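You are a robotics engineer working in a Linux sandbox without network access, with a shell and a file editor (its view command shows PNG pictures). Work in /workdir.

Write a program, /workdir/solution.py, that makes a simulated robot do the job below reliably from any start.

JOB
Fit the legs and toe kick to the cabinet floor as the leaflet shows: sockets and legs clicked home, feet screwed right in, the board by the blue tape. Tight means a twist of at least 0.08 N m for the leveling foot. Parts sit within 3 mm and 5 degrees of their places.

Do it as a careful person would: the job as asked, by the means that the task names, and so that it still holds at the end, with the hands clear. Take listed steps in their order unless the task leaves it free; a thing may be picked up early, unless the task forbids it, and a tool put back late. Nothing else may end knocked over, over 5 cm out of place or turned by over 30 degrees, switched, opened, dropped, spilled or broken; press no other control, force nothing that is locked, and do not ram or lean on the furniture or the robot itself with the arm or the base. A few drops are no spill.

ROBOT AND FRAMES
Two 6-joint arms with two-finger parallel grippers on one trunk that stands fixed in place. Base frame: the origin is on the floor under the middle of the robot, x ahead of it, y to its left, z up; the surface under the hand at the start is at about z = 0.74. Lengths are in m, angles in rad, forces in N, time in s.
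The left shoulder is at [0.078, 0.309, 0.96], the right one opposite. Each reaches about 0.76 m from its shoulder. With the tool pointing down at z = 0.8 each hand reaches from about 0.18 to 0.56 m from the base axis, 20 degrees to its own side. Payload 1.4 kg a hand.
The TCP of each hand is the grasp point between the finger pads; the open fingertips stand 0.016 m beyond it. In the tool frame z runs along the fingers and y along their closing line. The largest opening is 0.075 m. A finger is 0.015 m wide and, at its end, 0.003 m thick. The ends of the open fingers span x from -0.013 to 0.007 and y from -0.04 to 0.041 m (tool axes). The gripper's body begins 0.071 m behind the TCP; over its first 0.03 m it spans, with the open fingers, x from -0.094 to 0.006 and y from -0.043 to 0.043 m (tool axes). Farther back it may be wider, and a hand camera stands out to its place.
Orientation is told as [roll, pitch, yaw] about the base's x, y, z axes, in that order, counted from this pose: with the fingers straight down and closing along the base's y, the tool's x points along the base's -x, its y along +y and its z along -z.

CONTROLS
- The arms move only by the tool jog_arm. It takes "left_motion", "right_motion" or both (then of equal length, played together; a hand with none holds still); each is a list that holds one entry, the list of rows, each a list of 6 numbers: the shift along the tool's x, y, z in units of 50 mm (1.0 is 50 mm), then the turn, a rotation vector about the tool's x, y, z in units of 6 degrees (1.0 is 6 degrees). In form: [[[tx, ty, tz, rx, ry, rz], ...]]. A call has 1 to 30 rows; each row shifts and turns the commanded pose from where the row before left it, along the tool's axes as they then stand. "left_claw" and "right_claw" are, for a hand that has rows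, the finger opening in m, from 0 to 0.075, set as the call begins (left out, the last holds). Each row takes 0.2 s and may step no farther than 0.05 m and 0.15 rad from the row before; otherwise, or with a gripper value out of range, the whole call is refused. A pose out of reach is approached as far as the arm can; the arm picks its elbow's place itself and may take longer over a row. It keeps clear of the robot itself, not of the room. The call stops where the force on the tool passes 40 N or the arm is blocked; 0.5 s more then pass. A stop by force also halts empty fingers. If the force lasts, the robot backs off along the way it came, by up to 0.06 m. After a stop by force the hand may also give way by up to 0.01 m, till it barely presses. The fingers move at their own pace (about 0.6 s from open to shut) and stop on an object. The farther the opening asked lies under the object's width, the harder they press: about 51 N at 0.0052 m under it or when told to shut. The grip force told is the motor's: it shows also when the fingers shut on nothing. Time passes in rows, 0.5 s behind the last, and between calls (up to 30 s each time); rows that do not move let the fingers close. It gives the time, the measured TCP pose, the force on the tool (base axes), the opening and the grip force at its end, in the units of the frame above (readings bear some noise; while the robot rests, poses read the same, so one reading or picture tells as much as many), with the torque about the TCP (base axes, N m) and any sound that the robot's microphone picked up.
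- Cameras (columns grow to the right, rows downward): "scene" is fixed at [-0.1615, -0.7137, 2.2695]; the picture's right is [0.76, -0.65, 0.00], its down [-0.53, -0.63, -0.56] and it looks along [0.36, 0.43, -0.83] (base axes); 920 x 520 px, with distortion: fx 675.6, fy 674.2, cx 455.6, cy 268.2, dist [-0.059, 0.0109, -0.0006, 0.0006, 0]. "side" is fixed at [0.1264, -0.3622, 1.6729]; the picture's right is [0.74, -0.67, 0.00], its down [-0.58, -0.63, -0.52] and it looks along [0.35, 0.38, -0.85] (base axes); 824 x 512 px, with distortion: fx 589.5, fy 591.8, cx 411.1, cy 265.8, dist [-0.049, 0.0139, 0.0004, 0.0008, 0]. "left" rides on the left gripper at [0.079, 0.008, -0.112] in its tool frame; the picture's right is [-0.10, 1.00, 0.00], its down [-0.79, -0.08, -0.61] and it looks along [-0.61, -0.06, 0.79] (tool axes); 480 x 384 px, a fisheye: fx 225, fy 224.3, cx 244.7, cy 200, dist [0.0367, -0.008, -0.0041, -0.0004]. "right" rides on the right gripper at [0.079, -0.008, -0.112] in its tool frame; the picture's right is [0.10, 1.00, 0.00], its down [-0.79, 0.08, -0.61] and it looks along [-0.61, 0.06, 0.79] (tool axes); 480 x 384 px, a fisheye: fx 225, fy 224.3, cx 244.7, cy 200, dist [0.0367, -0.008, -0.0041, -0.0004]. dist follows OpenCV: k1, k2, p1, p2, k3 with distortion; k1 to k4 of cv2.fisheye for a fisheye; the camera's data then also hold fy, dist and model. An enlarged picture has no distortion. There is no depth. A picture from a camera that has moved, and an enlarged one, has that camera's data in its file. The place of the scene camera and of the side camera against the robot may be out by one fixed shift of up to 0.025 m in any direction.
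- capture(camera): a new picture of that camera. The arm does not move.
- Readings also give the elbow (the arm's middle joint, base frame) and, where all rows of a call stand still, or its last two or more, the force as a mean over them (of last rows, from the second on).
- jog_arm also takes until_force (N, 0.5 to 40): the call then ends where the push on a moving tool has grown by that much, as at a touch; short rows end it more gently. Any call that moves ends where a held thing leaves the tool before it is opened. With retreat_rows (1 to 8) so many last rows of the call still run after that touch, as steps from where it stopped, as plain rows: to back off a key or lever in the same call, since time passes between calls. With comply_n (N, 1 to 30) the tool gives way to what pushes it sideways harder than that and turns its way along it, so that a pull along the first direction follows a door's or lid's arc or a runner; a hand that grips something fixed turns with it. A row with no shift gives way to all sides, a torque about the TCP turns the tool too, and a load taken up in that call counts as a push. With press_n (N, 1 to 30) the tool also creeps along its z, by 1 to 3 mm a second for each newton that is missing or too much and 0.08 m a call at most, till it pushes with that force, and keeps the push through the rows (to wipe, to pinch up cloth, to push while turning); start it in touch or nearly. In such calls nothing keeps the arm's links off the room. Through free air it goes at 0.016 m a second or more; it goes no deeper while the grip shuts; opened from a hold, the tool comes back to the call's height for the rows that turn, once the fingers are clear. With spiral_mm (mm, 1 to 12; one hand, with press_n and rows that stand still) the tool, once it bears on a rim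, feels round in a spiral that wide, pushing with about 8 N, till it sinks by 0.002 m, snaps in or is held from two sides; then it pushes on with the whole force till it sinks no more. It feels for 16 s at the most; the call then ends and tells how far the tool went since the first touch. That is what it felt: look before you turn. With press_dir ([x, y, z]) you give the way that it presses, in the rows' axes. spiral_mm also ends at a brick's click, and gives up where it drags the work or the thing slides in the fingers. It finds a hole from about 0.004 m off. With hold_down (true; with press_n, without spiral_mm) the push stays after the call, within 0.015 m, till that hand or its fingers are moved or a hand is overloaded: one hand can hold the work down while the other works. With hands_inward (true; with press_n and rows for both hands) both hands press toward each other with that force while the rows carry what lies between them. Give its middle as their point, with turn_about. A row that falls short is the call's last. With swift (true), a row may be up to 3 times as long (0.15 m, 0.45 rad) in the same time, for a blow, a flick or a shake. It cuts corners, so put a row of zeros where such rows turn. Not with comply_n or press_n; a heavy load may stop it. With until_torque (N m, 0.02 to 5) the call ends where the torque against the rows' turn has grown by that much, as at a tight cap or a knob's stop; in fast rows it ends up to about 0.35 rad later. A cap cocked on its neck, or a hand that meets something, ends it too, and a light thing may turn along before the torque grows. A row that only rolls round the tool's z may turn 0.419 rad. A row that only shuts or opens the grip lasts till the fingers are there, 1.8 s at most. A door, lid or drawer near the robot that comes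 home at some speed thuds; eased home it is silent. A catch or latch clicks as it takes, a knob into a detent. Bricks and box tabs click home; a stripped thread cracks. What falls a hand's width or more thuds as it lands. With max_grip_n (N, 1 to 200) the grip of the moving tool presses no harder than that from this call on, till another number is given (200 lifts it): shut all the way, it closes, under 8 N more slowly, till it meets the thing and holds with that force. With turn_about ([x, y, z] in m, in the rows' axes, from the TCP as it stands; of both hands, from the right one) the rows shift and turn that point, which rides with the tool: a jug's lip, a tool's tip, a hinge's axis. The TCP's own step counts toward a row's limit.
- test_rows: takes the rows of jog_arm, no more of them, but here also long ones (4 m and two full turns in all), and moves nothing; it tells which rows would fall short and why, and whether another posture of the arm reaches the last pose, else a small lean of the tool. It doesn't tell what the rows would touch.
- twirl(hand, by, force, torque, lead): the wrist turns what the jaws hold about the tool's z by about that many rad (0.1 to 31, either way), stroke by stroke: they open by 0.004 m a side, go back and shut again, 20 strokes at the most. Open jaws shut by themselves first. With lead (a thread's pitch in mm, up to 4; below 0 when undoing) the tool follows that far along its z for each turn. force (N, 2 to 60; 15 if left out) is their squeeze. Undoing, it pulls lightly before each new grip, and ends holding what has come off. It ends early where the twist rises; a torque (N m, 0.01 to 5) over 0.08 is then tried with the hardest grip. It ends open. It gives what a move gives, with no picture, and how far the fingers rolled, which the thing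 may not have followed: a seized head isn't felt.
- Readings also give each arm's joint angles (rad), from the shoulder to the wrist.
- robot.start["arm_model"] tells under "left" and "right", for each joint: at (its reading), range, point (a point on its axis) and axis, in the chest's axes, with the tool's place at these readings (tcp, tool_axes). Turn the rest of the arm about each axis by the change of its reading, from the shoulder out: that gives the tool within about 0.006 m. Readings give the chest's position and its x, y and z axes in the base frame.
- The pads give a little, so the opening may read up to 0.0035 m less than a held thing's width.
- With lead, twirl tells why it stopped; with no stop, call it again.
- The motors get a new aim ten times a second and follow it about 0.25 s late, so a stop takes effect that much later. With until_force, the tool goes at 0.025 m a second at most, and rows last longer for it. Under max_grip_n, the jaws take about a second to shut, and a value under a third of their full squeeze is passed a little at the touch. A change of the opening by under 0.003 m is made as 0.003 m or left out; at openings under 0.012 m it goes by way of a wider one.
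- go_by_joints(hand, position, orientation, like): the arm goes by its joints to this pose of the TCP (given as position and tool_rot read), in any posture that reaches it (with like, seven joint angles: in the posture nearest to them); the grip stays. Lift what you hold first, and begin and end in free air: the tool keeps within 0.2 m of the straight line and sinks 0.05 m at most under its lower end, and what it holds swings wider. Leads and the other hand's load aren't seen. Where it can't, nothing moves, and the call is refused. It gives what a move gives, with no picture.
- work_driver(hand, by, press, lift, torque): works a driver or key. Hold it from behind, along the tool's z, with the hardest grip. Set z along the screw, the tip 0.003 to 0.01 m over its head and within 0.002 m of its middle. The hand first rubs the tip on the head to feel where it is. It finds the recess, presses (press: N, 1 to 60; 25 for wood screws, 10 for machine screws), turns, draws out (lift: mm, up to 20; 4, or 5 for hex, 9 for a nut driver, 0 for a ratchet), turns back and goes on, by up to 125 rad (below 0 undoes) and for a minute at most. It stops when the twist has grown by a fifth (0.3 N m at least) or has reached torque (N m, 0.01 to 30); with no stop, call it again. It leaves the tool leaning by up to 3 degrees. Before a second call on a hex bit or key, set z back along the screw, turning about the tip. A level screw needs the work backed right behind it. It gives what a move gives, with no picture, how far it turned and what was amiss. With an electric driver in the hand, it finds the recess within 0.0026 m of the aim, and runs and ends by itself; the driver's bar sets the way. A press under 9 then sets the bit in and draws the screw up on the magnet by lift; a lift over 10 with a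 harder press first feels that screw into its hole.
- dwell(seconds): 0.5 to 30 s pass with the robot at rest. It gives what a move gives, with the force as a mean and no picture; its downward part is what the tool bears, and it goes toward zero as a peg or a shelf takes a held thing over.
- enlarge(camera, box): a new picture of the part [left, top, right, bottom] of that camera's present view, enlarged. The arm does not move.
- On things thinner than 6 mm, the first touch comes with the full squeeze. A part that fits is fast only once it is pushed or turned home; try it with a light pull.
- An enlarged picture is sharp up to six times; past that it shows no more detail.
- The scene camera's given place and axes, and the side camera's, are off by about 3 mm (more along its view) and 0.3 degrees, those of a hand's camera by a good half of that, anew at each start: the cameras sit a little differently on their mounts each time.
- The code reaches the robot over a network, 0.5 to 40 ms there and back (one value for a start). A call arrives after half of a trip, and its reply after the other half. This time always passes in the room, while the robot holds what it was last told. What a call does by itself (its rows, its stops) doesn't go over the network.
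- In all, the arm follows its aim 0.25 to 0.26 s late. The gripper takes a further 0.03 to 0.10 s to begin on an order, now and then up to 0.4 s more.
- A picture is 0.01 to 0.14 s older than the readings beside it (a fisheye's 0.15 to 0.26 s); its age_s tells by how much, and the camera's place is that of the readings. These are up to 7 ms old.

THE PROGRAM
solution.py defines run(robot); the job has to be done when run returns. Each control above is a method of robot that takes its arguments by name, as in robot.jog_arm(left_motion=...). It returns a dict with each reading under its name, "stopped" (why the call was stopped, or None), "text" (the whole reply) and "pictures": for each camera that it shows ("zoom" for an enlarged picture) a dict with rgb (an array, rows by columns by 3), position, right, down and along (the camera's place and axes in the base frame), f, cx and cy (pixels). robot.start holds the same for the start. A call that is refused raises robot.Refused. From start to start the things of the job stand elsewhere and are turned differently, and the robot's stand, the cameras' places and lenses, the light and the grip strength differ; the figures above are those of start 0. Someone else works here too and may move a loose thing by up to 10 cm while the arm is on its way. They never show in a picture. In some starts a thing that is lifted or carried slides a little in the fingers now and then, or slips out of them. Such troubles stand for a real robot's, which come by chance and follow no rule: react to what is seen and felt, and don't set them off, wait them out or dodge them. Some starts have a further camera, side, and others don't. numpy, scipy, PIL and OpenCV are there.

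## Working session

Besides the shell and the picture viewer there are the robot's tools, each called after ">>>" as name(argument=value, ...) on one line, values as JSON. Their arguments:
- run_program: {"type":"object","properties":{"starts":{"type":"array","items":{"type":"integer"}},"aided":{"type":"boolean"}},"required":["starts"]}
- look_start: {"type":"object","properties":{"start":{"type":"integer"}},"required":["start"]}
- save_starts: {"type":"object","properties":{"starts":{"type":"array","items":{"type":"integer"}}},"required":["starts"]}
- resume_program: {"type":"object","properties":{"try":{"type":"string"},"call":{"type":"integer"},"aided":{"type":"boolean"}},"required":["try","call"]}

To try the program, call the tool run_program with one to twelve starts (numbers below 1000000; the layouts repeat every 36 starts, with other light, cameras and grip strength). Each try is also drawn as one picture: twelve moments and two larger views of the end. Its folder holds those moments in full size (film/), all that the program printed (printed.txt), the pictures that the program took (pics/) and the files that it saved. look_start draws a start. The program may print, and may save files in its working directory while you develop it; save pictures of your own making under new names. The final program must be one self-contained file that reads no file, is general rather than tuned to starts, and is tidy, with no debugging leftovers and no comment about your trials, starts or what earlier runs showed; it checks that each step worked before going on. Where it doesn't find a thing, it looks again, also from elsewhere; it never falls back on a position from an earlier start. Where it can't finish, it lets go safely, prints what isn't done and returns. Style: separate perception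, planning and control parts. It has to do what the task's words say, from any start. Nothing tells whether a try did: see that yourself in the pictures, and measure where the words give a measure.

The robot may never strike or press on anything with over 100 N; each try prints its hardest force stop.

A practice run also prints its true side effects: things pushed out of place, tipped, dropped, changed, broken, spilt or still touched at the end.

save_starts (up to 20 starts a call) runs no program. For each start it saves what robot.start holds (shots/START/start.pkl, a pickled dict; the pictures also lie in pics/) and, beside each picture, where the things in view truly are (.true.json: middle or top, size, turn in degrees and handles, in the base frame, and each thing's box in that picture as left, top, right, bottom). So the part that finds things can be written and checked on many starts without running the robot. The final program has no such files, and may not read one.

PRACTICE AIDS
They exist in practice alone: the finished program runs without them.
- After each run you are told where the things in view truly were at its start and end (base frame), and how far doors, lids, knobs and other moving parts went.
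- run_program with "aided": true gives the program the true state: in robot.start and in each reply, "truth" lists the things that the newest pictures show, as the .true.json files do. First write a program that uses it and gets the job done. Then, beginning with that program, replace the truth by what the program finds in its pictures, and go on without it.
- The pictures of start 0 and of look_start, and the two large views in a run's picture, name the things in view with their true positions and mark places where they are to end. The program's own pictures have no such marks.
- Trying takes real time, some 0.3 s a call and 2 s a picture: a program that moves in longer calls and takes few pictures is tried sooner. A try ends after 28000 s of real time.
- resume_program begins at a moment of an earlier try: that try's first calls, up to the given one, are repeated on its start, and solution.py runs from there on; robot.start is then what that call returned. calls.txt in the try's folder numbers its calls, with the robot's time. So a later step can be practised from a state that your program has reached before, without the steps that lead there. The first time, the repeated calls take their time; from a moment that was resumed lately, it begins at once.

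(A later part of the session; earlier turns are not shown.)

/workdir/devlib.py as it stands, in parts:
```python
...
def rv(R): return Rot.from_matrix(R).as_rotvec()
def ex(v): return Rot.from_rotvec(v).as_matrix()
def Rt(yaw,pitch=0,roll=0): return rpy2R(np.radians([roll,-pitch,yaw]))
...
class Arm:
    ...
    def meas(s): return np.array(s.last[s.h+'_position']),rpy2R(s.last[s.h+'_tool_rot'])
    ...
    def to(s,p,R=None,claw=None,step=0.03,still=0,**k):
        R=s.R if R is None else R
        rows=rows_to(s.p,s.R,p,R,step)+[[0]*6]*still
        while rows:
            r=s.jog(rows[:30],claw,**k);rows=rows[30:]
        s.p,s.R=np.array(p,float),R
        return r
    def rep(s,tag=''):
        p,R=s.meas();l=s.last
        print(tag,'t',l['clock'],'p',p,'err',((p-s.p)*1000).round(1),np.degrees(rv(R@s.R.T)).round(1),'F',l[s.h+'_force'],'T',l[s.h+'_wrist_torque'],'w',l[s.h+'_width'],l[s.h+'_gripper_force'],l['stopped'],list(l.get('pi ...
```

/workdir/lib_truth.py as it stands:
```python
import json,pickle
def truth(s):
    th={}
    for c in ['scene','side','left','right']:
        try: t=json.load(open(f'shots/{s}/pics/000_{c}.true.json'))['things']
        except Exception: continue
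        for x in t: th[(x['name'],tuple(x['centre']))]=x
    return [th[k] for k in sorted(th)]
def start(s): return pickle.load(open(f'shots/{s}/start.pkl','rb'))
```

```bash
cd /workdir; head -c 7500 runs/006_start3/printed.txt | cut -c1-900 | awk 'NR<=52' | cut -c1-600; ls runs/006_start3 runs/006_start3/pics | head -20
```

```text
a t 1.9 p [0.3305 0.2    0.9502] err [0.5 0.  0.2] [ 0.1 -0.2 -0.2] F [-2.1, 1.0, -0.5] T [-0.01, 0.0, -0.01] w 0.075 0.0 None [] 0.9
clock: 1.9
left_position: [0.3305, 0.2, 0.9502]
left_tool_rot: [0.002, -0.003, -0.004]
left_force: [-2.1, 1.0, -0.5]
left_wrist_torque: [-0.01, 0.0, -0.01]
left_width: 0.075
left_gripper_force: 0.0
left_joint angles: [0.309, 0.223, 0.0, 1.693, 1.222, 1.573, 0.307]
left_elbow: [0.1349, 0.276, 1.217]
right_position: [0.3661, -0.3167, 0.9592]
right_tool_rot: [0.007, -0.005, 0.005]
right_force: [0.4, -0.4, 0.7]
right_wrist_torque: [0.0, 0.01, -0.02]
right_width: 0.075
right_gripper_force: 0.0
right_joint angles: [-0.051, 0.297, 0.0, 1.564, 1.276, 1.564, -0.056]
right_elbow: [0.1569, -0.305, 1.2121]
left joints allow a turn about the tool's z of: [2.443, -1.745]
chest position: [-0.0001, -0.0001, 0.9598]
chest axes: [[1.0, 0.0, 0.0], [0.0, 1.0, 0.0], [0.0, 0.0, 1.0]]
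['stopped', 'text', 'clock', 'left_position', 'left_tool_rot', 'left_force', 'left_wrist_torque', 'left_width', 'left_gripper_force', 'left_joint angles', 'left_elbow', 'right_position', 'right_tool_rot', 'right_force', 'right_wrist_torque', 'right_width', 'right_gripper_force', 'right_joint angles', 'right_elbow', "left joints allow a turn about the tool's z of", 'chest position', 'chest axes', 'pictures']
zero t 2.7 p [0.3308 0.1998 0.9503] err [ 0.8 -0.2  0.3] [-0.  -0.3 -0.2] F [-2.1, 0.7, -0.4] T [-0.01, -0.02, 0.02] w 0.075 0.0 None [] 0.3
zero t 3.4 p [0.3308 0.1998 0.9503] err [ 0.8 -0.2  0.3] [-0.  -0.3 -0.2] F [-2.5, 0.6, -0.5] T [-0.02, -0.02, -0.07] w 0.075 0.1 None [] 0.3
(1, 0, 0) t 4.1 p [0.3327 0.1997 0.9504] err [ 0.7 -0.3  0.4] [-0.  -0.3 -0.1] F [-1.7, 1.0, -0.8] T [0.0, -0.03, -0.02] w 0.075 0.0 None [] 0.3
(1, 0, 0) t 4.8 p [0.3347 0.1999 0.9504] err [ 0.7 -0.1  0.4] [ 0.  -0.3  0. ] F [-2.6, 0.3, -1.2] T [-0.01, -0.03, 0.04] w 0.075 0.0 None [] 0.3
(1, 0, 0) t 5.5 p [0.3367 0.1999 0.9505] err [ 0.7 -0.1  0.5] [ 0.  -0.3  0.1] F [-2.5, 0.9, -0.3] T [-0.04, -0.03, 0.0] w 0.075 0.0 None [] 0.3
(1, 0, 0) t 6.2 p [0.3384 0.1997 0.9505] err [ 0.4 -0.3  0.5] [ 0.  -0.3  0.1] F [-2.7, 0.6, -2.0] T [0.02, 0.0, -0.01] w 0.075 0.0 None [] 0.6
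(-1, 0, 0) t 7.0 p [0.3372 0.1995 0.9497] err [ 1.2 -0.5 -0.3] [ 0.1 -0.1  0.1] F [2.4, -0.2, -0.4] T [0.0, 0.01, -0.01] w 0.075 0.0 None [] 0.3
(-1, 0, 0) t 7.7 p [0.3352 0.1998 0.9495] err [ 1.2 -0.2 -0.5] [0.1 0.  0. ] F [2.3, -0.2, -0.1] T [0.04, 0.01, -0.02] w 0.075 0.1 None [] 0.3
(-1, 0, 0) t 8.4 p [0.3318 0.2001 0.9494] err [-0.2  0.1 -0.6] [ 0.2  0.2 -0.1] F [2.6, -0.1, 0.4] T [-0.01, 0.04, 0.01] w 0.075 0.0 None [] 0.3
(-1, 0, 0) t 9.1 p [0.3294 0.2007 0.9493] err [-0.6  0.7 -0.7] [ 0.2  0.2 -0.1] F [3.3, -0.6, 1.0] T [-0.04, 0.02, 0.02] w 0.075 0.0 None [] 0.3
(-1, 0, 0) t 9.8 p [0.3268 0.2007 0.949 ] err [-1.2  0.7 -1. ] [ 0.2  0.2 -0.2] F [3.3, -1.3, 1.7] T [0.0, 0.04, -0.06] w 0.075 0.1 None [] 0.3
(0, 1, 0) t 10.6 p [0.3272 0.2024 0.9492] err [-0.8  0.4 -0.8] [0.2 0.2 0.1] F [1.7, -1.1, 0.8] T [-0.01, 0.04, 0.03] w 0.075 0.2 None [] 0.3
(0, 1, 0) t 11.3 p [0.3274 0.204  0.9496] err [-0.6 -0.  -0.4] [0.2 0.1 0.2] F [0.6, -0.5, 0.0] T [-0.01, 0.04, -0.01] w 0.075 0.1 None [] 0.6
(0, 1, 0) t 12.0 p [0.3268 0.2061 0.9492] err [-1.2  0.1 -0.8] [0.2 0.2 0.3] F [1.8, -0.7, 0.8] T [0.01, 0.02, 0.03] w 0.075 0.1 None [] 0.3
(0, 1, 0) t 12.7 p [0.3274 0.2087 0.9489] err [-0.6  0.7 -1.1] [0.2 0.2 0.2] F [0.7, -1.3, -0.3] T [-0.02, 0.0, 0.06] w 0.075 0.0 None [] 0.3
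(0, -1, 0) t 13.4 p [0.327  0.2071 0.9489] err [-1.   1.1 -1.1] [ 0.2  0.2 -0. ] F [2.7, -0.4, -0.1] T [0.01, 0.02, -0.02] w 0.075 0.1 None [] 0.3
(0, -1, 0) t 14.1 p [0.3273 0.2051 0.9495] err [-0.7  1.1 -0.5] [ 0.1 -0.  -0.2] F [-1.0, 1.1, 0.2] T [-0.01, -0.01, 0.0] w 0.075 0.1 None [] 0.3
(0, -1, 0) t 14.8 p [0.3271 0.2031 0.9496] err [-0.9  1.1 -0.4] [ 0.1 -0.  -0.2] F [-2.9, 0.8, -0.5] T [0.01, -0.03, -0.01] w 0.075 0.1 None [] 0.3
(0, -1, 0) t 15.6 p [0.3281 0.2013 0.9498] err [ 0.1  1.3 -0.2] [ 0.1 -0.1 -0.2] F [-2.0, 0.8, -0.7] T [0.03, 0.0, -0.02] w 0.075 0.0 None [] 0.3
(0, -1, 0) t 16.3 p [0.3282 0.1997 0.9499] err [ 0.2  1.7 -0.1] [ 0.1 -0.2 -0.2] F [-1.6, 0.8, -0.8] T [-0.02, 0.0, -0.04] w 0.075 0.1 None [] 0.6
(0, 0, 1) t 17.0 p [0.3281 0.1991 0.9514] err [ 0.1  1.1 -0.6] [ 0.1 -0.2 -0.2] F [-1.4, 0.6, -1.3] T [0.02, -0.04, -0.03] w 0.075 0.0 None [] 0.3
(0, 0, 1) t 17.7 p [0.3282 0.1986 0.953 ] err [ 0.2  0.6 -1. ] [ 0.1 -0.2 -0.2] F [-1.2, 0.9, -0.8] T [0.02, -0.02, -0.03] w 0.075 0.0 None [] 0.3
(0, 0, 1) t 18.4 p [0.3285 0.1988 0.9546] err [ 0.5  0.8 -1.4] [ 0.1 -0.2 -0.1] F [-1.3, 0.8, -0.9] T [0.0, 0.0, -0.03] w 0.075 0.1 None [] 0.3
(0, 0, 1) t 19.1 p [0.3284 0.1993 0.9558] err [ 0.4  1.3 -2.2] [ 0.1 -0.1 -0.1] F [-1.3, 0.2, -0.9] T [-0.03, -0.04, -0.01] w 0.075 0.0 None [] 0.3
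(0, 0, -1) t 19.9 p [0.3285 0.1988 0.9557] err [ 0.5  0.8 -0.3] [ 0.1 -0.2 -0.1] F [-0.3, -1.0, 0.4] T [0.01, 0.0, 0.01] w 0.075 0.1 None [] 0.3
(0, 0, -1) t 20.6 p [0.3268 0.1998 0.9534] err [-1.2  1.8 -0.6] [ 0.2  0.2 -0. ] F [1.7, -0.3, 0.5] T [0.0, 0.01, 0.01] w 0.075 0.1 None [] 0.3
(0, 0, -1) t 21.3 p [0.3273 0.1995 0.9526] err [-0.7  1.5  0.6] [ 0.2  0.1 -0. ] F [0.4, 0.0, 1.8] T [-0.01, 0.04, 0.0] w 0.075 0.0 None [] 0.6
(0, 0, -1) t 22.0 p [0.3273 0.1987 0.9503] err [-0.7  0.7  0.3] [ 0.1 -0.  -0.1] F [0.3, 0.1, 1.1] T [-0.01, 0.01, -0.03] w 0.075 0.0 None [] 0.3
(0, 0, -1) t 22.7 p [0.3272 0.1993 0.9485] err [-0.8  1.3  0.5] [ 0.1 -0.  -0.1] F [-0.2, 1.0, -0.3] T [0.0, 0.0, -0.04] w 0.075 0.1 None [] 0.3
{'stopped': None, 'text': 'left hand would fall short: row 2, 3 (row 2: joint 4 at its end (1 is at the shoulder); short by 0.079 m and 0.0 rad; no clear posture reaches the last pose from here)', 'left hand would fall short': 'row 2, 3 (row 2: joint 4 at its end (1 is at the shoulder); short by 0.079 m and 0.0 rad; no clear posture reaches the last pose from here)', 'pictures': {}}
runs/006_start3:
calls.txt
film
film.png
log.pkl
pics
printed.txt
solution.py

runs/006_start3/pics:
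000_left.json
000_left.png
000_right.json
000_right.png
000_scene.json
000_scene.png
000_side.json
000_side.png
037_left.json
037_left.png
```

```bash
cd /workdir; python3 -c "
import cv2,numpy as np,pickle
L=pickle.load(open('runs/006_start3/log.pkl','rb'))
ims=[l[1]['rgb'][:,:,::-1] for l in L[:12]]
cv2.imwrite('v/a.png',np.vstack([np.hstack(ims[i*4:i*4+4]) for i in range(3)]))
"
```

```text
(no output)
```

View /workdir/v/a.png

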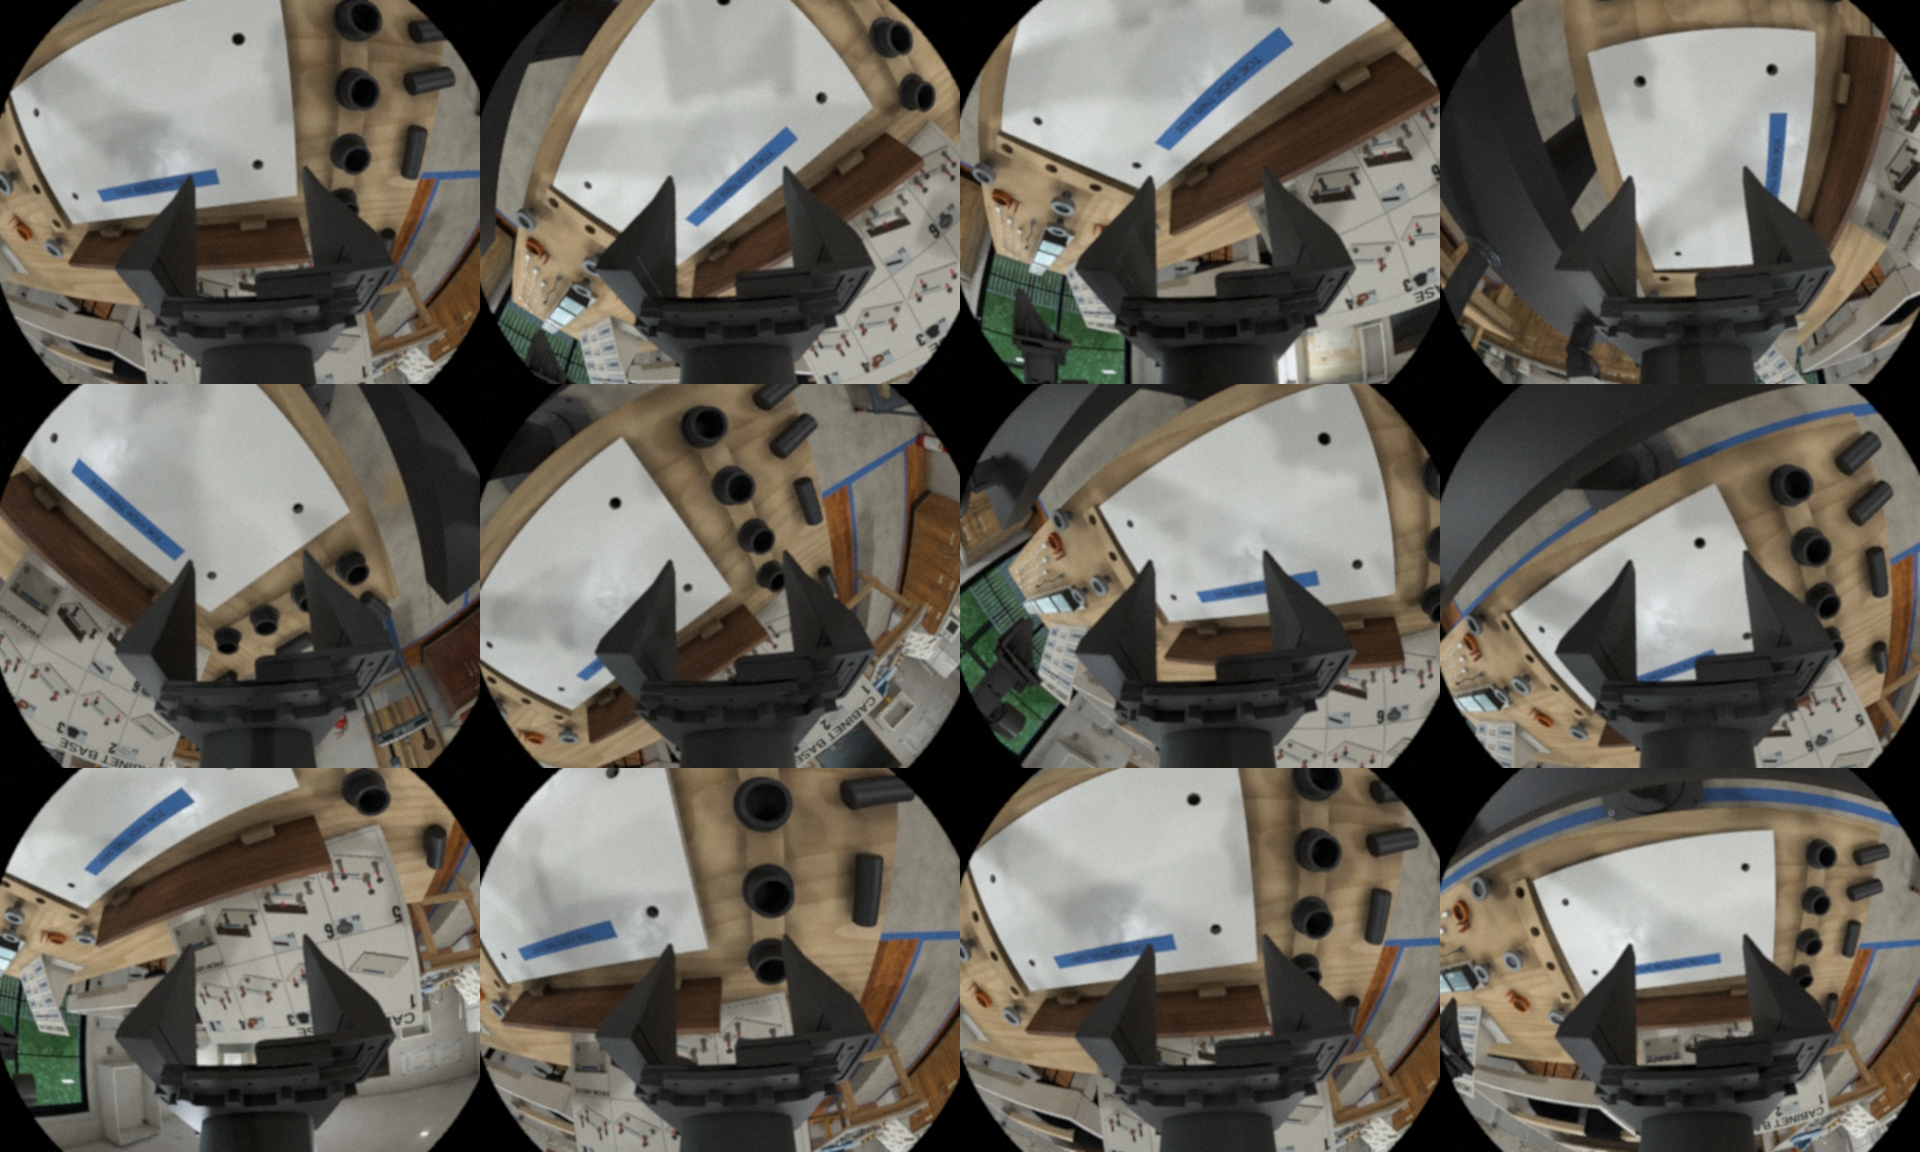

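```bash
cd /workdir; cat > devcam.py <<'E'
from devlib import *
from scipy.ndimage import map_coordinates, gaussian_filter1d
class Cam:
    def __init__(s,p):
        s.rgb=p['rgb'];s.R=np.c_[p['right'],p['down'],p['along']];u,_,v=np.linalg.svd(s.R);s.R=u@v;s.t=np.array(p['position'],float)
        s.f=np.array([p['f'],p.get('fy',p['f'])]);s.c=np.array([p['cx'],p['cy']]);s.k=p.get('dist');s.model=p.get('model')
    def pix(s,c):
        if s.model=='fisheye':
            r=np.hypot(c[...,0],c[...,1])+1e-12; th=np.arctan2(r,c[...,2]); k=s.k;t2=th*th
            return s.c+s.f*c[...,:2]*(th*(1+t2*(k[0]+t2*(k[1]+t2*(k[2]+t2*k[3]))))/r)[...,None]
        x=c[...,0]/c[...,2];y=c[...,1]/c[...,2]
        if s.model=='radial':
            r2=x*x+y*y;k=s.k;q=1+k[0]*r2+k[1]*r2*r2
            x,y=x*q+2*k[2]*x*y+k[3]*(r2+2*x*x),y*q+k[2]*(r2+2*y*y)+2*k[3]*x*y
        return s.c+s.f*np.stack([x,y],-1)
    def proj(s,X): return s.pix((X-s.t)@s.R)
def floor_pts(n=60):
    P=[];N=[]
    for a,b,nn in [((-.205,-.135),(.205,-.135),(0,-1)),((.205,-.135),(.205,.135),(1,0)),((.205,.135),(-.205,.135),(0,1)),((-.205,.135),(-.205,-.135),(-1,0))]:
        t=np.linspace(.02,.98,n)[:,None];P.append(np.array(a)*(1-t)+np.array(b)*t);N.append(np.tile(nn,(n,1)))
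    P=np.vstack(P);N=np.vstack(N).astype(float)
    return np.c_[P,np.zeros(len(P))],np.c_[N,np.zeros(len(P))]
def fit_floor(cam,Rf,tf,ranges=(30,20,10,6,4,3,3)):
    P,N=floor_pts();X=P@Rf.T+tf;Nw=N@Rf.T
    img=cam.rgb[:,:,2].astype(np.float32);H,W=img.shape
    for rg in ranges:
        u=cam.proj(X);tg=cam.proj(X+np.cross(Nw,[0,0,1.])*1e-3)-u;n=np.c_[tg[:,1],-tg[:,0]];n/=np.linalg.norm(n,axis=1)[:,None]
        n*=np.sign(((cam.proj(X+Nw*1e-3)-u)*n).sum(1))[:,None]
        s=np.arange(-rg-4,rg+4.1,.5);pts=u[:,None]+s[None,:,None]*n[:,None]
        pr=map_coordinates(img,[pts[...,1],pts[...,0]],order=1,mode='nearest')
        g=-gaussian_filter1d(pr,2,axis=1,order=1)*2
        ins=np.roll(pr,6,1);out=np.roll(pr,-6,1)
        sc=g*(out>35)*(ins>110);sc[:,:8]=0;sc[:,-8:]=0
        i=sc.argmax(1);ar=np.arange(len(i));i=np.clip(i,1,len(s)-2);a,b,c=g[ar,i-1],g[ar,i],g[ar,i+1]
        d=s[i]+.5*np.clip(.5*(a-c)/np.minimum(a-2*b+c,-1e-6),-1,1)
        ok=(sc[ar,i]>6)&(u[:,0]>3)&(u[:,0]<W-4)&(u[:,1]>3)&(u[:,1]<H-4)&(((X-cam.t)@cam.R)[:,2]>0.02)
        if cam.model=='fisheye': ok&=np.linalg.norm(u-cam.c,axis=1)<235
        e=u+d[:,None]*n
        for it in range(5):
            def res(v): return ((cam.pix((X-cam.t-v[3:])@(ex(v[:3])@cam.R))-e)*n).sum(1)[ok]
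            r0=res(np.zeros(6));J=np.stack([(res(np.eye(6)[k]*1e-5)-r0)/1e-5 for k in range(6)],1)
            w=1/(1+(r0/max(rg/6/(1+it*.5),.3))**2)**2
            v=-np.linalg.solve(J.T@(J*w[:,None])+np.diag([1e2]*3+[1e4]*3),J.T@(w*r0))
            cam.R=ex(v[:3])@cam.R;cam.t=cam.t+v[3:]
    inl=np.abs(r0)<.7
    cov=np.linalg.inv(J[inl].T@J[inl]+np.eye(6))*.3**2
    return inl.sum(),r0[inl].std(),np.sqrt(np.diag(cov))
def Rz(a): return ex([0,0,np.radians(a)])
E
cat > t2.py <<'E'
from devcam import *
L=pickle.load(open('runs/006_start3/log.pkl','rb'))
Rf=Rz(-87);tf=np.array([.383,.055,.758]);rect=[]
for r,p in L:
    c=Cam(p);R0_,t0=c.R.copy(),c.t.copy()
    n,sd,sg=fit_floor(c,Rf,tf)
    dR=c.R@R0_.T;tcp=np.array(r['left_position']);tcp2=c.t+dR@(tcp-t0)
    print(np.array(r['left_joint angles'])[[0,1,3,4,5,6]],n,round(sd,2),'rot',np.degrees(rv(dR)).round(2),'tcp',((tcp2-tcp)*1000).round(1),'sg',np.degrees(sg[:3]).round(2),(sg[3:]*1000).round(1))
    g=np.stack(np.meshgrid(np.arange(-460,461)*.0005,np.arange(-320,321)*.0005),-1);X=np.concatenate([g,0*g[...,:1]],-1)@Rf.T+tf
    u=c.proj(X).astype(np.float32);im=cv2.remap(c.rgb,u[...,0],u[...,1],cv2.INTER_LINEAR);rect.append(im)
    m=(im[...,2]<90).astype(np.uint8);nn,lab,st,cen=cv2.connectedComponentsWithStats(m)
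    print('     ',[(((cen[i]-[460,320])*.5).round(1).tolist(),round(np.sqrt(st[i,4]/np.pi),1)) for i in range(1,nn) if 300<st[i,4]<1200 and abs(cen[i,0]-460)<390 and abs(cen[i,1]-320)<250])
cv2.imwrite('v/a.png',np.median(np.array(rect),0).astype(np.uint8)[::-1,:,::-1])
E
python3 t2.py
```

```text
[0.251 0.51  1.501 1.131 1.573 0.257] 173 0.19 rot [ 0.61  2.25 -0.33] tcp [-6.1 -0.   5.4] sg [0.04 0.09 0.03] [0.5 0.3 0.3]
      [([-154.7, -78.0], np.float64(12.8)), ([-154.6, 77.4], np.float64(12.3))]
[ 0.548  0.686  1.216  1.237  1.573 -0.141] 173 0.12 rot [1.15 1.85 0.79] tcp [-1.1  8.2  2. ] sg [0.05 0.09 0.03] [0.5 0.3 0.2]
      [([-154.6, 77.6], np.float64(12.3))]
[ 0.559  0.538  1.473  0.709  1.518 -0.127] 122 0.15 rot [ 2.28  3.42 -0.16] tcp [-4.2 12.5 -3.7] sg [0.21 0.11 0.14] [1.1 1.2 0.8]
      [([153.7, -77.6], np.float64(10.3)), ([153.7, 77.4], np.float64(10.2))]
[ 0.586  0.316  1.7    1.124  1.566 -0.976] 196 0.12 rot [0.63 2.27 0.83] tcp [2.5 6.9 0.1] sg [0.03 0.11 0.02] [0.6 0.2 0.2]
      [([-155.0, -77.5], np.float64(12.7)), ([-154.8, 77.8], np.float64(12.6))]
[0.344 0.258 1.777 1.114 1.571 1.384] 132 0.12 rot [ 0.8   2.26 -2.05] tcp [-0.3  2.1  0.4] sg [0.09 0.13 0.06] [0.8 0.7 0.3]
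      [([-154.8, -78.0], np.float64(12.4)), ([-154.4, 77.5], np.float64(11.3)), ([153.3, 77.4], np.float64(10.4))]
[0.403 0.284 1.805 1.086 2.004 0.066] 162 0.11 rot [0.49 2.35 0.46] tcp [-1.5  1.9  0.7] sg [0.04 0.16 0.03] [0.8 0.2 0.7]
      [([-154.8, -78.1], np.float64(12.8)), ([-154.7, 77.4], np.float64(11.5))]
[0.396 0.457 1.56  1.105 1.145 0.054] 199 0.19 rot [ 1.97  1.89 -0.16] tcp [-1.   7.4  1.5] sg [0.04 0.06 0.02] [0.3 0.3 0.2]
      [([-154.5, -78.1], np.float64(13.6)), ([-154.8, 77.6], np.float64(12.3))]
[0.403 0.344 1.827 1.232 1.553 0.049] 144 0.11 rot [6.48 2.4  0.04] tcp [  8.  -29.1  41.3] sg [0.17 0.09 0.03] [0.6 1.2 0.9]
      [([-146.7, -70.3], np.float64(13.9))]
[ 0.202  0.246  1.772  0.435  1.487 -0.11 ] 94 0.18 rot [ 0.89  4.32 -0.54] tcp [-9.9  1.6 -9.5] sg [2.98 0.85 1.74] [15.4 16.8 18.3]
      []
[ 0.     0.691  1.367  1.08   1.566 -0.007] 112 0.13 rot [-0.55  1.46 -0.85] tcp [ 0.2 -4.3  3.5] sg [0.3  0.66 0.15] [4.1 1.  1.4]
      [([-154.8, 78.1], np.float64(13.0))]
[0.25  0.522 1.489 1.133 1.566 0.244] 162 0.16 rot [ 0.46  2.34 -0.39] tcp [1.5 4.7 0.4] sg [0.04 0.1  0.03] [0.6 0.2 0.3]
      [([-154.6, -77.9], np.float64(12.7)), ([-154.6, 77.5], np.float64(12.2))]
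[0.614 0.298 1.401 1.443 1.564 0.609] 209 0.09 rot [ 1.18  1.98 -0.39] tcp [ 2.9  7.9 -1.9] sg [0.12 0.07 0.03] [0.5 1.  0.4]
      [([-154.5, -78.0], np.float64(10.7))]
[0.257 0.51  1.494 1.14  1.566 0.26 ] 181 0.16 rot [ 0.59  2.31 -0.13] tcp [-5.3 -1.3  5.7] sg [0.04 0.09 0.03] [0.5 0.3 0.3]
      [([-154.6, -78.0], np.float64(12.6)), ([-154.6, 77.4], np.float64(12.1))]
```

View /workdir/v/a.png

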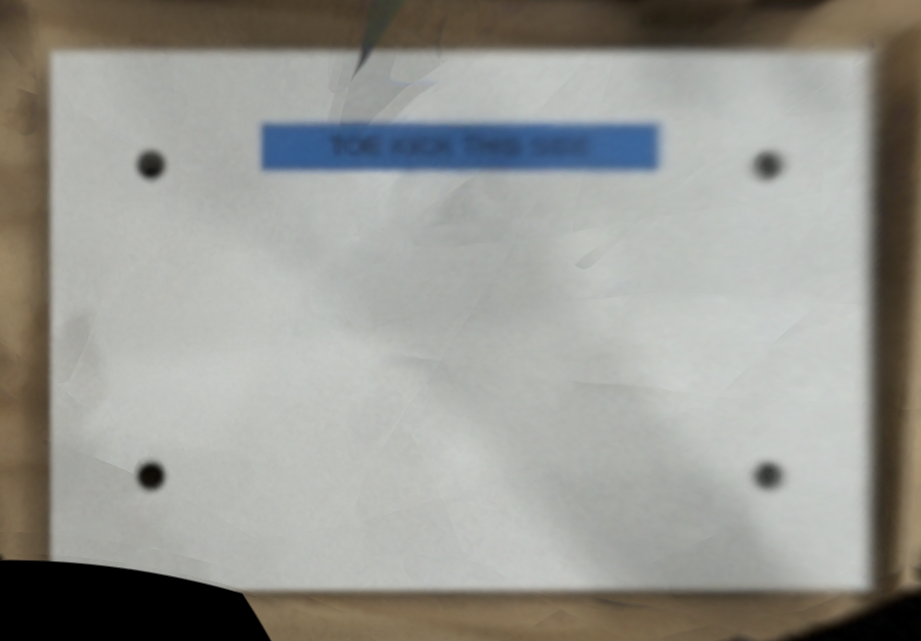

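```bash
cd /workdir; cat > t3.py <<'E'
from lib_truth import *
from devcam import *
SL=np.array([.06,.3]);SR=np.array([.06,-.3])
for s in range(36):
    t=truth(s);f=lambda n:[x for x in t if x['name']==n]
    fl=f('cabinet floor')[0];R=Rz(fl['yaw'])[:2,:2];c=np.array(fl['centre'][:2])
    H=[c+R@np.array(h) for h in [(-.155,-.078),(-.155,.078),(.155,-.078),(.155,.078)]]
    d=lambda p,S:int(1000*np.linalg.norm(np.array(p[:2])-S))
    print(s,' '.join(f'{d(h,SL)}/{d(h,SR)}' for h in H),'|S',sorted(d(x['centre'],SL) for x in f('leg socket'))[::3],'L',sorted(d(x['centre'],SL) for x in f('cabinet leg'))[::3],'F',sorted(d(x['centre'],SR) for x in f('leveling foot'))[::3],'C',sorted(d(x['centre'],SR) for x in f('toe kick clip')),'B',d(f('toe kick board')[0]['centre'],SL),d(f('toe kick board')[0]['centre'],SR))
E
python3 t3.py
```

```text
0 330/660 486/746 463/413 585/539 |S [290, 574] L [327, 650] F [347, 701] C [286, 429] B 628 748
1 245/727 395/792 320/446 445/546 |S [284, 504] L [309, 548] F [252, 578] C [267, 367] B 514 726
2 231/580 383/660 440/325 535/453 |S [216, 472] L [200, 562] F [200, 500] C [312, 430] B 557 628
3 255/558 402/646 476/320 569/457 |S [216, 469] L [260, 614] F [172, 530] C [241, 488] B 557 628
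4 258/685 411/743 351/396 475/490 |S [253, 487] L [275, 608] F [235, 583] C [242, 545] B 524 692
5 328/660 483/750 468/420 588/550 |S [325, 574] L [346, 585] F [314, 708] C [547, 641] B 634 738
6 190/651 346/719 351/375 455/483 |S [213, 477] L [311, 502] F [210, 469] C [284, 367] B 476 656
7 201/746 356/882 385/638 485/792 |S [205, 439] L [256, 465] F [568, 762] C [659, 880] B 517 971
8 308/701 461/766 385/420 516/521 |S [297, 536] L [367, 599] F [245, 582] C [334, 499] B 572 729
9 254/588 408/662 439/321 543/442 |S [216, 474] L [241, 585] F [235, 584] C [196, 313] B 557 628
10 375/587 526/684 549/367 662/508 |S [313, 568] L [330, 592] F [400, 676] C [332, 570] B 669 687
11 272/767 416/832 303/485 438/582 |S [319, 525] L [392, 623] F [340, 661] C [334, 428] B 507 771
12 297/690 453/770 413/431 536/550 |S [297, 536] L [350, 575] F [330, 593] C [309, 470] B 572 729
13 238/572 388/652 448/316 544/444 |S [216, 469] L [263, 540] F [235, 395] C [386, 554] B 557 628
14 249/702 402/765 340/419 464/518 |S [284, 504] L [388, 625] F [319, 602] C [258, 444] B 514 726
15 363/739 518/824 443/488 576/609 |S [342, 584] L [373, 622] F [347, 588] C [398, 411] B 621 768
16 239/563 388/648 461/317 552/451 |S [216, 469] L [256, 499] F [235, 477] C [308, 516] B 557 628
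17 221/821 351/941 223/649 352/795 |S [297, 459] L [387, 546] F [522, 957] C [614, 723] B 413 939
18 354/660 509/757 501/435 620/571 |S [286, 574] L [394, 619] F [304, 617] C [329, 504] B 634 738
19 298/603 451/693 482/367 589/503 |S [265, 519] L [295, 572] F [281, 560] C [292, 532] B 620 706
20 306/707 461/780 395/437 524/547 |S [271, 536] L [362, 604] F [289, 476] C [290, 576] B 572 729
21 353/636 508/725 496/395 616/526 |S [325, 569] L [370, 582] F [325, 518] C [485, 709] B 650 711
22 293/584 444/675 489/350 592/487 |S [265, 519] L [283, 655] F [256, 538] C [321, 438] B 603 669
23 344/703 499/783 437/443 567/561 |S [295, 584] L [352, 724] F [304, 597] C [387, 632] B 651 774
24 314/588 465/681 503/358 609/496 |S [281, 519] L [369, 504] F [230, 666] C [375, 540] B 603 669
25 211/691 364/754 323/408 438/507 |S [248, 458] L [314, 555] F [176, 509] C [263, 369] B 464 692
26 222/565 374/632 430/289 525/405 |S [145, 419] L [208, 501] F [191, 347] C [221, 434] B 512 588
27 373/591 522/697 563/393 671/540 |S [313, 568] L [296, 689] F [290, 609] C [393, 422] B 698 706
28 343/664 499/758 486/433 606/567 |S [330, 574] L [436, 685] F [305, 473] C [682, 730] B 634 738
29 258/623 414/702 427/364 536/486 |S [192, 476] L [291, 462] F [177, 533] C [367, 406] B 573 711
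30 228/656 384/728 375/384 486/496 |S [221, 487] L [286, 540] F [211, 562] C [293, 385] B 524 692
31 221/581 374/653 423/311 520/430 |S [216, 469] L [258, 581] F [204, 532] C [204, 308] B 557 628
32 221/689 375/757 340/412 455/518 |S [284, 504] L [330, 615] F [296, 597] C [320, 418] B 514 726
33 252/611 408/685 424/344 531/463 |S [230, 476] L [274, 515] F [215, 444] C [303, 588] B 538 659
34 293/784 432/838 289/491 430/574 |S [319, 525] L [412, 628] F [254, 708] C [357, 569] B 508 763
35 287/591 436/690 495/376 594/518 |S [265, 519] L [263, 620] F [367, 632] C [323, 562] B 603 669
```

```bash
cd /workdir; cat >> devlib.py <<'E'
def fk_model(m,q):
    R=np.eye(3);t=np.zeros(3)
    for i in range(7):
        if i==2: continue
        a=np.array(m['axis'][i]);a=a/np.linalg.norm(a);p=np.array(m['point'][i]);Q=ex(a*(q[i]-m['at'][i]))
        t=t+R@(p-Q@p);R=R@Q
    return R@np.array(m['tcp'])+t+[0,0,.96],R@np.array(m['tool_axes']).T
def cam_pix(p,X):
    d=np.asarray(X)-p['position']; c=np.array([d@p['right'],d@p['down'],d@p['along']])
    if p.get('model')=='fisheye':
        r=np.hypot(c[0],c[1]);th=np.arctan2(r,c[2]);return np.array([p['cx'],p['cy']])+p['f']*th*(1+.0367*th*th)*c[:2]/r
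    x,y=c[0]/c[2],c[1]/c[2]; r2=x*x+y*y; k=p['dist']; s=1+k[0]*r2+k[1]*r2*r2
    return np.array([p['cx']+p['f']*x*s,p['cy']+p['fy']*y*s])
def zoom(robot,cam,p,X,half):
    u=cam_pix(p,X);H,W=p['rgb'].shape[:2]
    hx=half if cam in('left','right') else half*W/H
    return robot.enlarge(camera=cam,box=[int(max(0,u[0]-hx)),int(max(0,u[1]-half)),int(min(W,u[0]+hx)),int(min(H,u[1]+half))])['pictures']['zoom']
E
cat devlib.py > solution.py; cat >> solution.py <<'E'
def run(robot):
    out={}
    sc=robot.start['pictures']['scene']
    A=Arm(robot,'left')
    P=np.array([0.33,0.22,0.98])
    v=P+[0,0,.1]-sc['position'];v/=np.linalg.norm(v)
    dn=np.array([0,0,-1.]);dn-=v*(dn@v);dn/=np.linalg.norm(dn);sd=np.cross(dn,v)
    for name,R in [('front',np.c_[v,np.cross(dn,v),dn]),('sideA',np.c_[sd,np.cross(dn,sd),dn]),('sideB',np.c_[-sd,np.cross(dn,-sd),dn])]:
        if name=='sideB': A.to(P,np.c_[v,np.cross(dn,v),dn])
        for claw in (0.075,0.0):
            r=A.to(P,R,claw=claw,still=4);A.rep(name);p,Rm=A.meas()
            out[name,claw,'wide']=(p,Rm,zoom(robot,'scene',sc,p-Rm[:,2]*.13,150))
            out[name,claw,'near']=(p,Rm,zoom(robot,'scene',sc,p-Rm[:,2]*.05,75))
    A.to([0.35,0.15,0.86],Rt(-20))
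    for claw in (0.075,0.05,0.032,0.012,0.0):
        r=A.to(A.p,claw=claw,still=5);A.rep('claw');p,Rm=A.meas()
        c=robot.capture(camera='left')['pictures']['left']
        out['own',claw]=(p,Rm,c,robot.enlarge(camera='left',box=[150,120,340,310])['pictures']['zoom'])
    pickle.dump(out,open('grip.pkl','wb'))
    A.to([0.33,0.2,0.98],Rt(0),claw=0.0)
    rng=np.random.default_rng(0);log=[]
    for h,sg in(('left',1),('right',-1)):
        if h=='right':
            A.to([0.28,0.45,1.0],Rt(0));A=Arm(robot,h)
        for k in range(14):
            p=np.array([rng.uniform(.27,.36),rng.uniform(.1,.3) if sg>0 else rng.uniform(-.05,.08),rng.uniform(.93,1.02)])
            R=Rt(rng.uniform(-60,40)*sg,rng.uniform(0,22),rng.uniform(-15,15))
            for j in range(4):
                if j: p=p+rng.normal(size=3)*[0,.003,.006,.02][j]
                r=A.to(p,R,claw=0.0)
                c=robot.capture(camera=h)['pictures'][h]
                log.append((h,A.p.copy(),A.R.copy(),{k:v for k,v in r.items() if k!='pictures'},c))
    pickle.dump(log,open('log.pkl','wb'))
E
```

```text
(no output)
```

>>> run_program(starts=[4])

```text
start 4: the program ran to its end; ended at 163 s after 261 calls; force stops 0; side effects: none; picture: runs/007_start4/film.png
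truly, at the start (base frame, m): cabinet floor middle [0.377, 0.174, 0.749], turned -96.0 degrees; toe kick clip middle [0.302, -0.287, 0.755], turned -22.0 degrees; toe kick clip middle [0.597, -0.203, 0.755], turned -37.0 degrees; toe kick board middle [0.568, 0.17, 0.784], turned -90.0 degrees; leg socket middle [0.273, 0.438, 0.763], turned -90.0 degrees; cabinet leg middle [0.248, 0.501, 0.756], turned -113.0 degrees; leveling foot middle [0.243, -0.152, 0.759], turned -4.0 degrees; leg socket middle [0.358, 0.438, 0.763], turned -90.0 degrees; cabinet leg middle [0.326, 0.537, 0.756], turned 137.0 degrees; leveling foot middle [0.338, -0.188, 0.759], turned 3.0 degrees; leg socket middle [0.443, 0.438, 0.763], turned -90.0 degrees; cabinet leg middle [0.451, 0.53, 0.756], turned 82.0 degrees; leveling foot middle [0.447, -0.251, 0.759], turned -88.0 degrees; leg socket middle [0.528, 0.438, 0.763], turned -90.0 degrees; cabinet leg middle [0.647, 0.459, 0.78], turned -79.0 degrees; leveling foot middle [0.606, -0.095, 0.759], turned -96.0 degrees
truly, at the end (base frame, m): cabinet floor middle [0.377, 0.174, 0.749], turned -96.0 degrees; toe kick clip middle [0.302, -0.287, 0.755], turned -22.0 degrees; toe kick clip middle [0.597, -0.203, 0.755], turned -37.0 degrees; toe kick board middle [0.568, 0.17, 0.784], turned -90.0 degrees; leg socket middle [0.273, 0.438, 0.763], turned -90.0 degrees; cabinet leg middle [0.248, 0.501, 0.756], turned -113.0 degrees; leveling foot middle [0.243, -0.152, 0.759], turned -4.0 degrees; leg socket middle [0.358, 0.438, 0.763], turned -90.0 degrees; cabinet leg middle [0.326, 0.537, 0.756], turned 137.0 degrees; leveling foot middle [0.338, -0.188, 0.759], turned 3.0 degrees; leg socket middle [0.443, 0.438, 0.763],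 turned -90.0 degrees; cabinet leg middle [0.451, 0.53, 0.756], turned 82.0 degrees; leveling foot middle [0.447, -0.251, 0.759], turned -88.0 degrees; leg socket middle [0.528, 0.438, 0.763], turned -90.0 degrees; cabinet leg middle [0.647, 0.459, 0.78], turned -79.0 degrees; leveling foot middle [0.606, -0.095, 0.759], turned -96.0 degrees
front t 3.0 p [0.3278 0.2214 0.979 ] err [-2.2  1.4 -1. ] [ 0.1  0.3 -0.1] F [0.6, -0.2, 0.3] T [-0.05, 0.04, -0.04] w 0.075 0.1 None [] 1.3
front t 5.0 p [0.3286 0.2224 0.9792] err [-1.4  2.4 -0.8] [-0.1  0.2 -0. ] F [0.1, -1.0, 0.7] T [-0.02, 0.01, 0.03] w 0.0 36.3 None [] 0.8
sideA t 9.2 p [0.3298 0.2202 0.9798] err [-0.2  0.2 -0.2] [-0.3  0.1  0.2] F [1.2, -1.2, 1.3] T [0.0, 0.0, -0.01] w 0.075 0.0 None [] 2.0
sideA t 11.3 p [0.3302 0.2204 0.9806] err [0.2 0.4 0.6] [-0.1  0.2  0.1] F [1.6, 0.1, 0.3] T [0.03, -0.01, 0.0] w 0.0 38.5 None [] 0.9
sideB t 18.8 p [0.3302 0.2202 0.9794] err [ 0.2  0.2 -0.6] [ 0.1  0.1 -0.1] F [-0.9, 1.0, -0.9] T [-0.04, 0.0, 0.01] w 0.075 0.0 None [] 2.0
sideB t 20.9 p [0.3307 0.2208 0.9796] err [ 0.7  0.8 -0.4] [ 0.1  0.  -0. ] F [-0.1, 0.3, 0.0] T [-0.02, 0.02, -0.04] w 0.0 41.9 None [] 1.0
claw t 26.8 p [0.351  0.1504 0.8593] err [ 1.   0.4 -0.7] [-0.3  0.1  0.2] F [1.0, -0.2, -1.4] T [-0.03, 0.0, 0.0] w 0.075 0.0 None [] 1.4
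claw t 28.9 p [0.3511 0.1506 0.8592] err [ 1.1  0.6 -0.8] [-0.3  0.1  0.2] F [0.1, 0.5, 0.5] T [0.0, 0.0, 0.01] w 0.05 0.0 None [] 1.0
claw t 30.9 p [0.3511 0.1508 0.8595] err [ 1.1  0.8 -0.5] [-0.2  0.2  0.3] F [-0.3, 0.3, -0.7] T [-0.01, -0.04, 0.03] w 0.032 0.1 None [] 1.0
claw t 32.9 p [0.3511 0.1509 0.8594] err [ 1.1  0.9 -0.6] [-0.2  0.2  0.3] F [-0.4, 0.3, 1.0] T [-0.01, -0.01, -0.02] w 0.0121 0.0 None [] 0.9
claw t 34.7 p [0.3512 0.1509 0.8595] err [ 1.2  0.9 -0.5] [-0.2  0.2  0.3] F [-0.9, 0.9, 0.0] T [0.02, 0.01, 0.03] w 0.0 41.3 None [] 0.9
```

```bash
cd /workdir; cat > t4.py <<'E'
from devcam import *
G=pickle.load(open('runs/007_start4/grip.pkl','rb'))
def ortho(key,ax,rng,res):
    p,R,z=G[key];c=Cam(z)
    a=np.arange(rng[0],rng[1],res);b=np.arange(rng[2],rng[3],res);A,B=np.meshgrid(a,b)
    X=p+A[...,None]*R[:,ax]+B[...,None]*R[:,2]
    u=c.proj(X).astype(np.float32);im=cv2.remap(c.rgb,u[...,0],u[...,1],cv2.INTER_LINEAR)
    im=(255*(im/255.)**.6).astype(np.uint8)[:,:,::-1].copy()
    for v in np.arange(-.4,.2,.02):
        i=int(round((v-rng[0])/res));j=int(round((v-rng[2])/res));col=(0,0,255) if abs(v)<1e-6 else (0,200,0)
        if 0<=i<im.shape[1]: im[::3,i]=col;cv2.putText(im,str(int(round(v*1000))),(i+2,10),0,.35,(0,255,255))
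        if 0<=j<im.shape[0]: im[j,::3]=col;cv2.putText(im,str(int(round(v*1000))),(0,j-2),0,.35,(0,255,255))
    return im
a=np.hstack([ortho(('sideA',0.075,'wide'),0,(-.16,.16,-.32,.05),.0005),ortho(('sideB',0.0,'wide'),0,(-.16,.16,-.32,.05),.0005),ortho(('front',0.075,'wide'),1,(-.14,.14,-.32,.05),.0005)])
b=np.hstack([ortho(('sideA',0.0,'near'),0,(-.12,.12,-.14,.05),.0003),ortho(('front',0.075,'near'),1,(-.085,.085,-.14,.05),.0003),ortho(('front',0.0,'near'),1,(-.07,.07,-.14,.05),.0003)])
w=min(a.shape[1],b.shape[1]);cv2.imwrite('v/a.png',np.vstack([a[:,:w],b[:,:w]]))
cv2.imwrite('v/b.png',np.hstack([(255*(G['own',c][3]['rgb'][:,:,::-1]/255.)**.7).astype(np.uint8) for c in (0.075,0.05,0.032,0.0)]))
E
python3 t4.py
```

```text
(no output)
```

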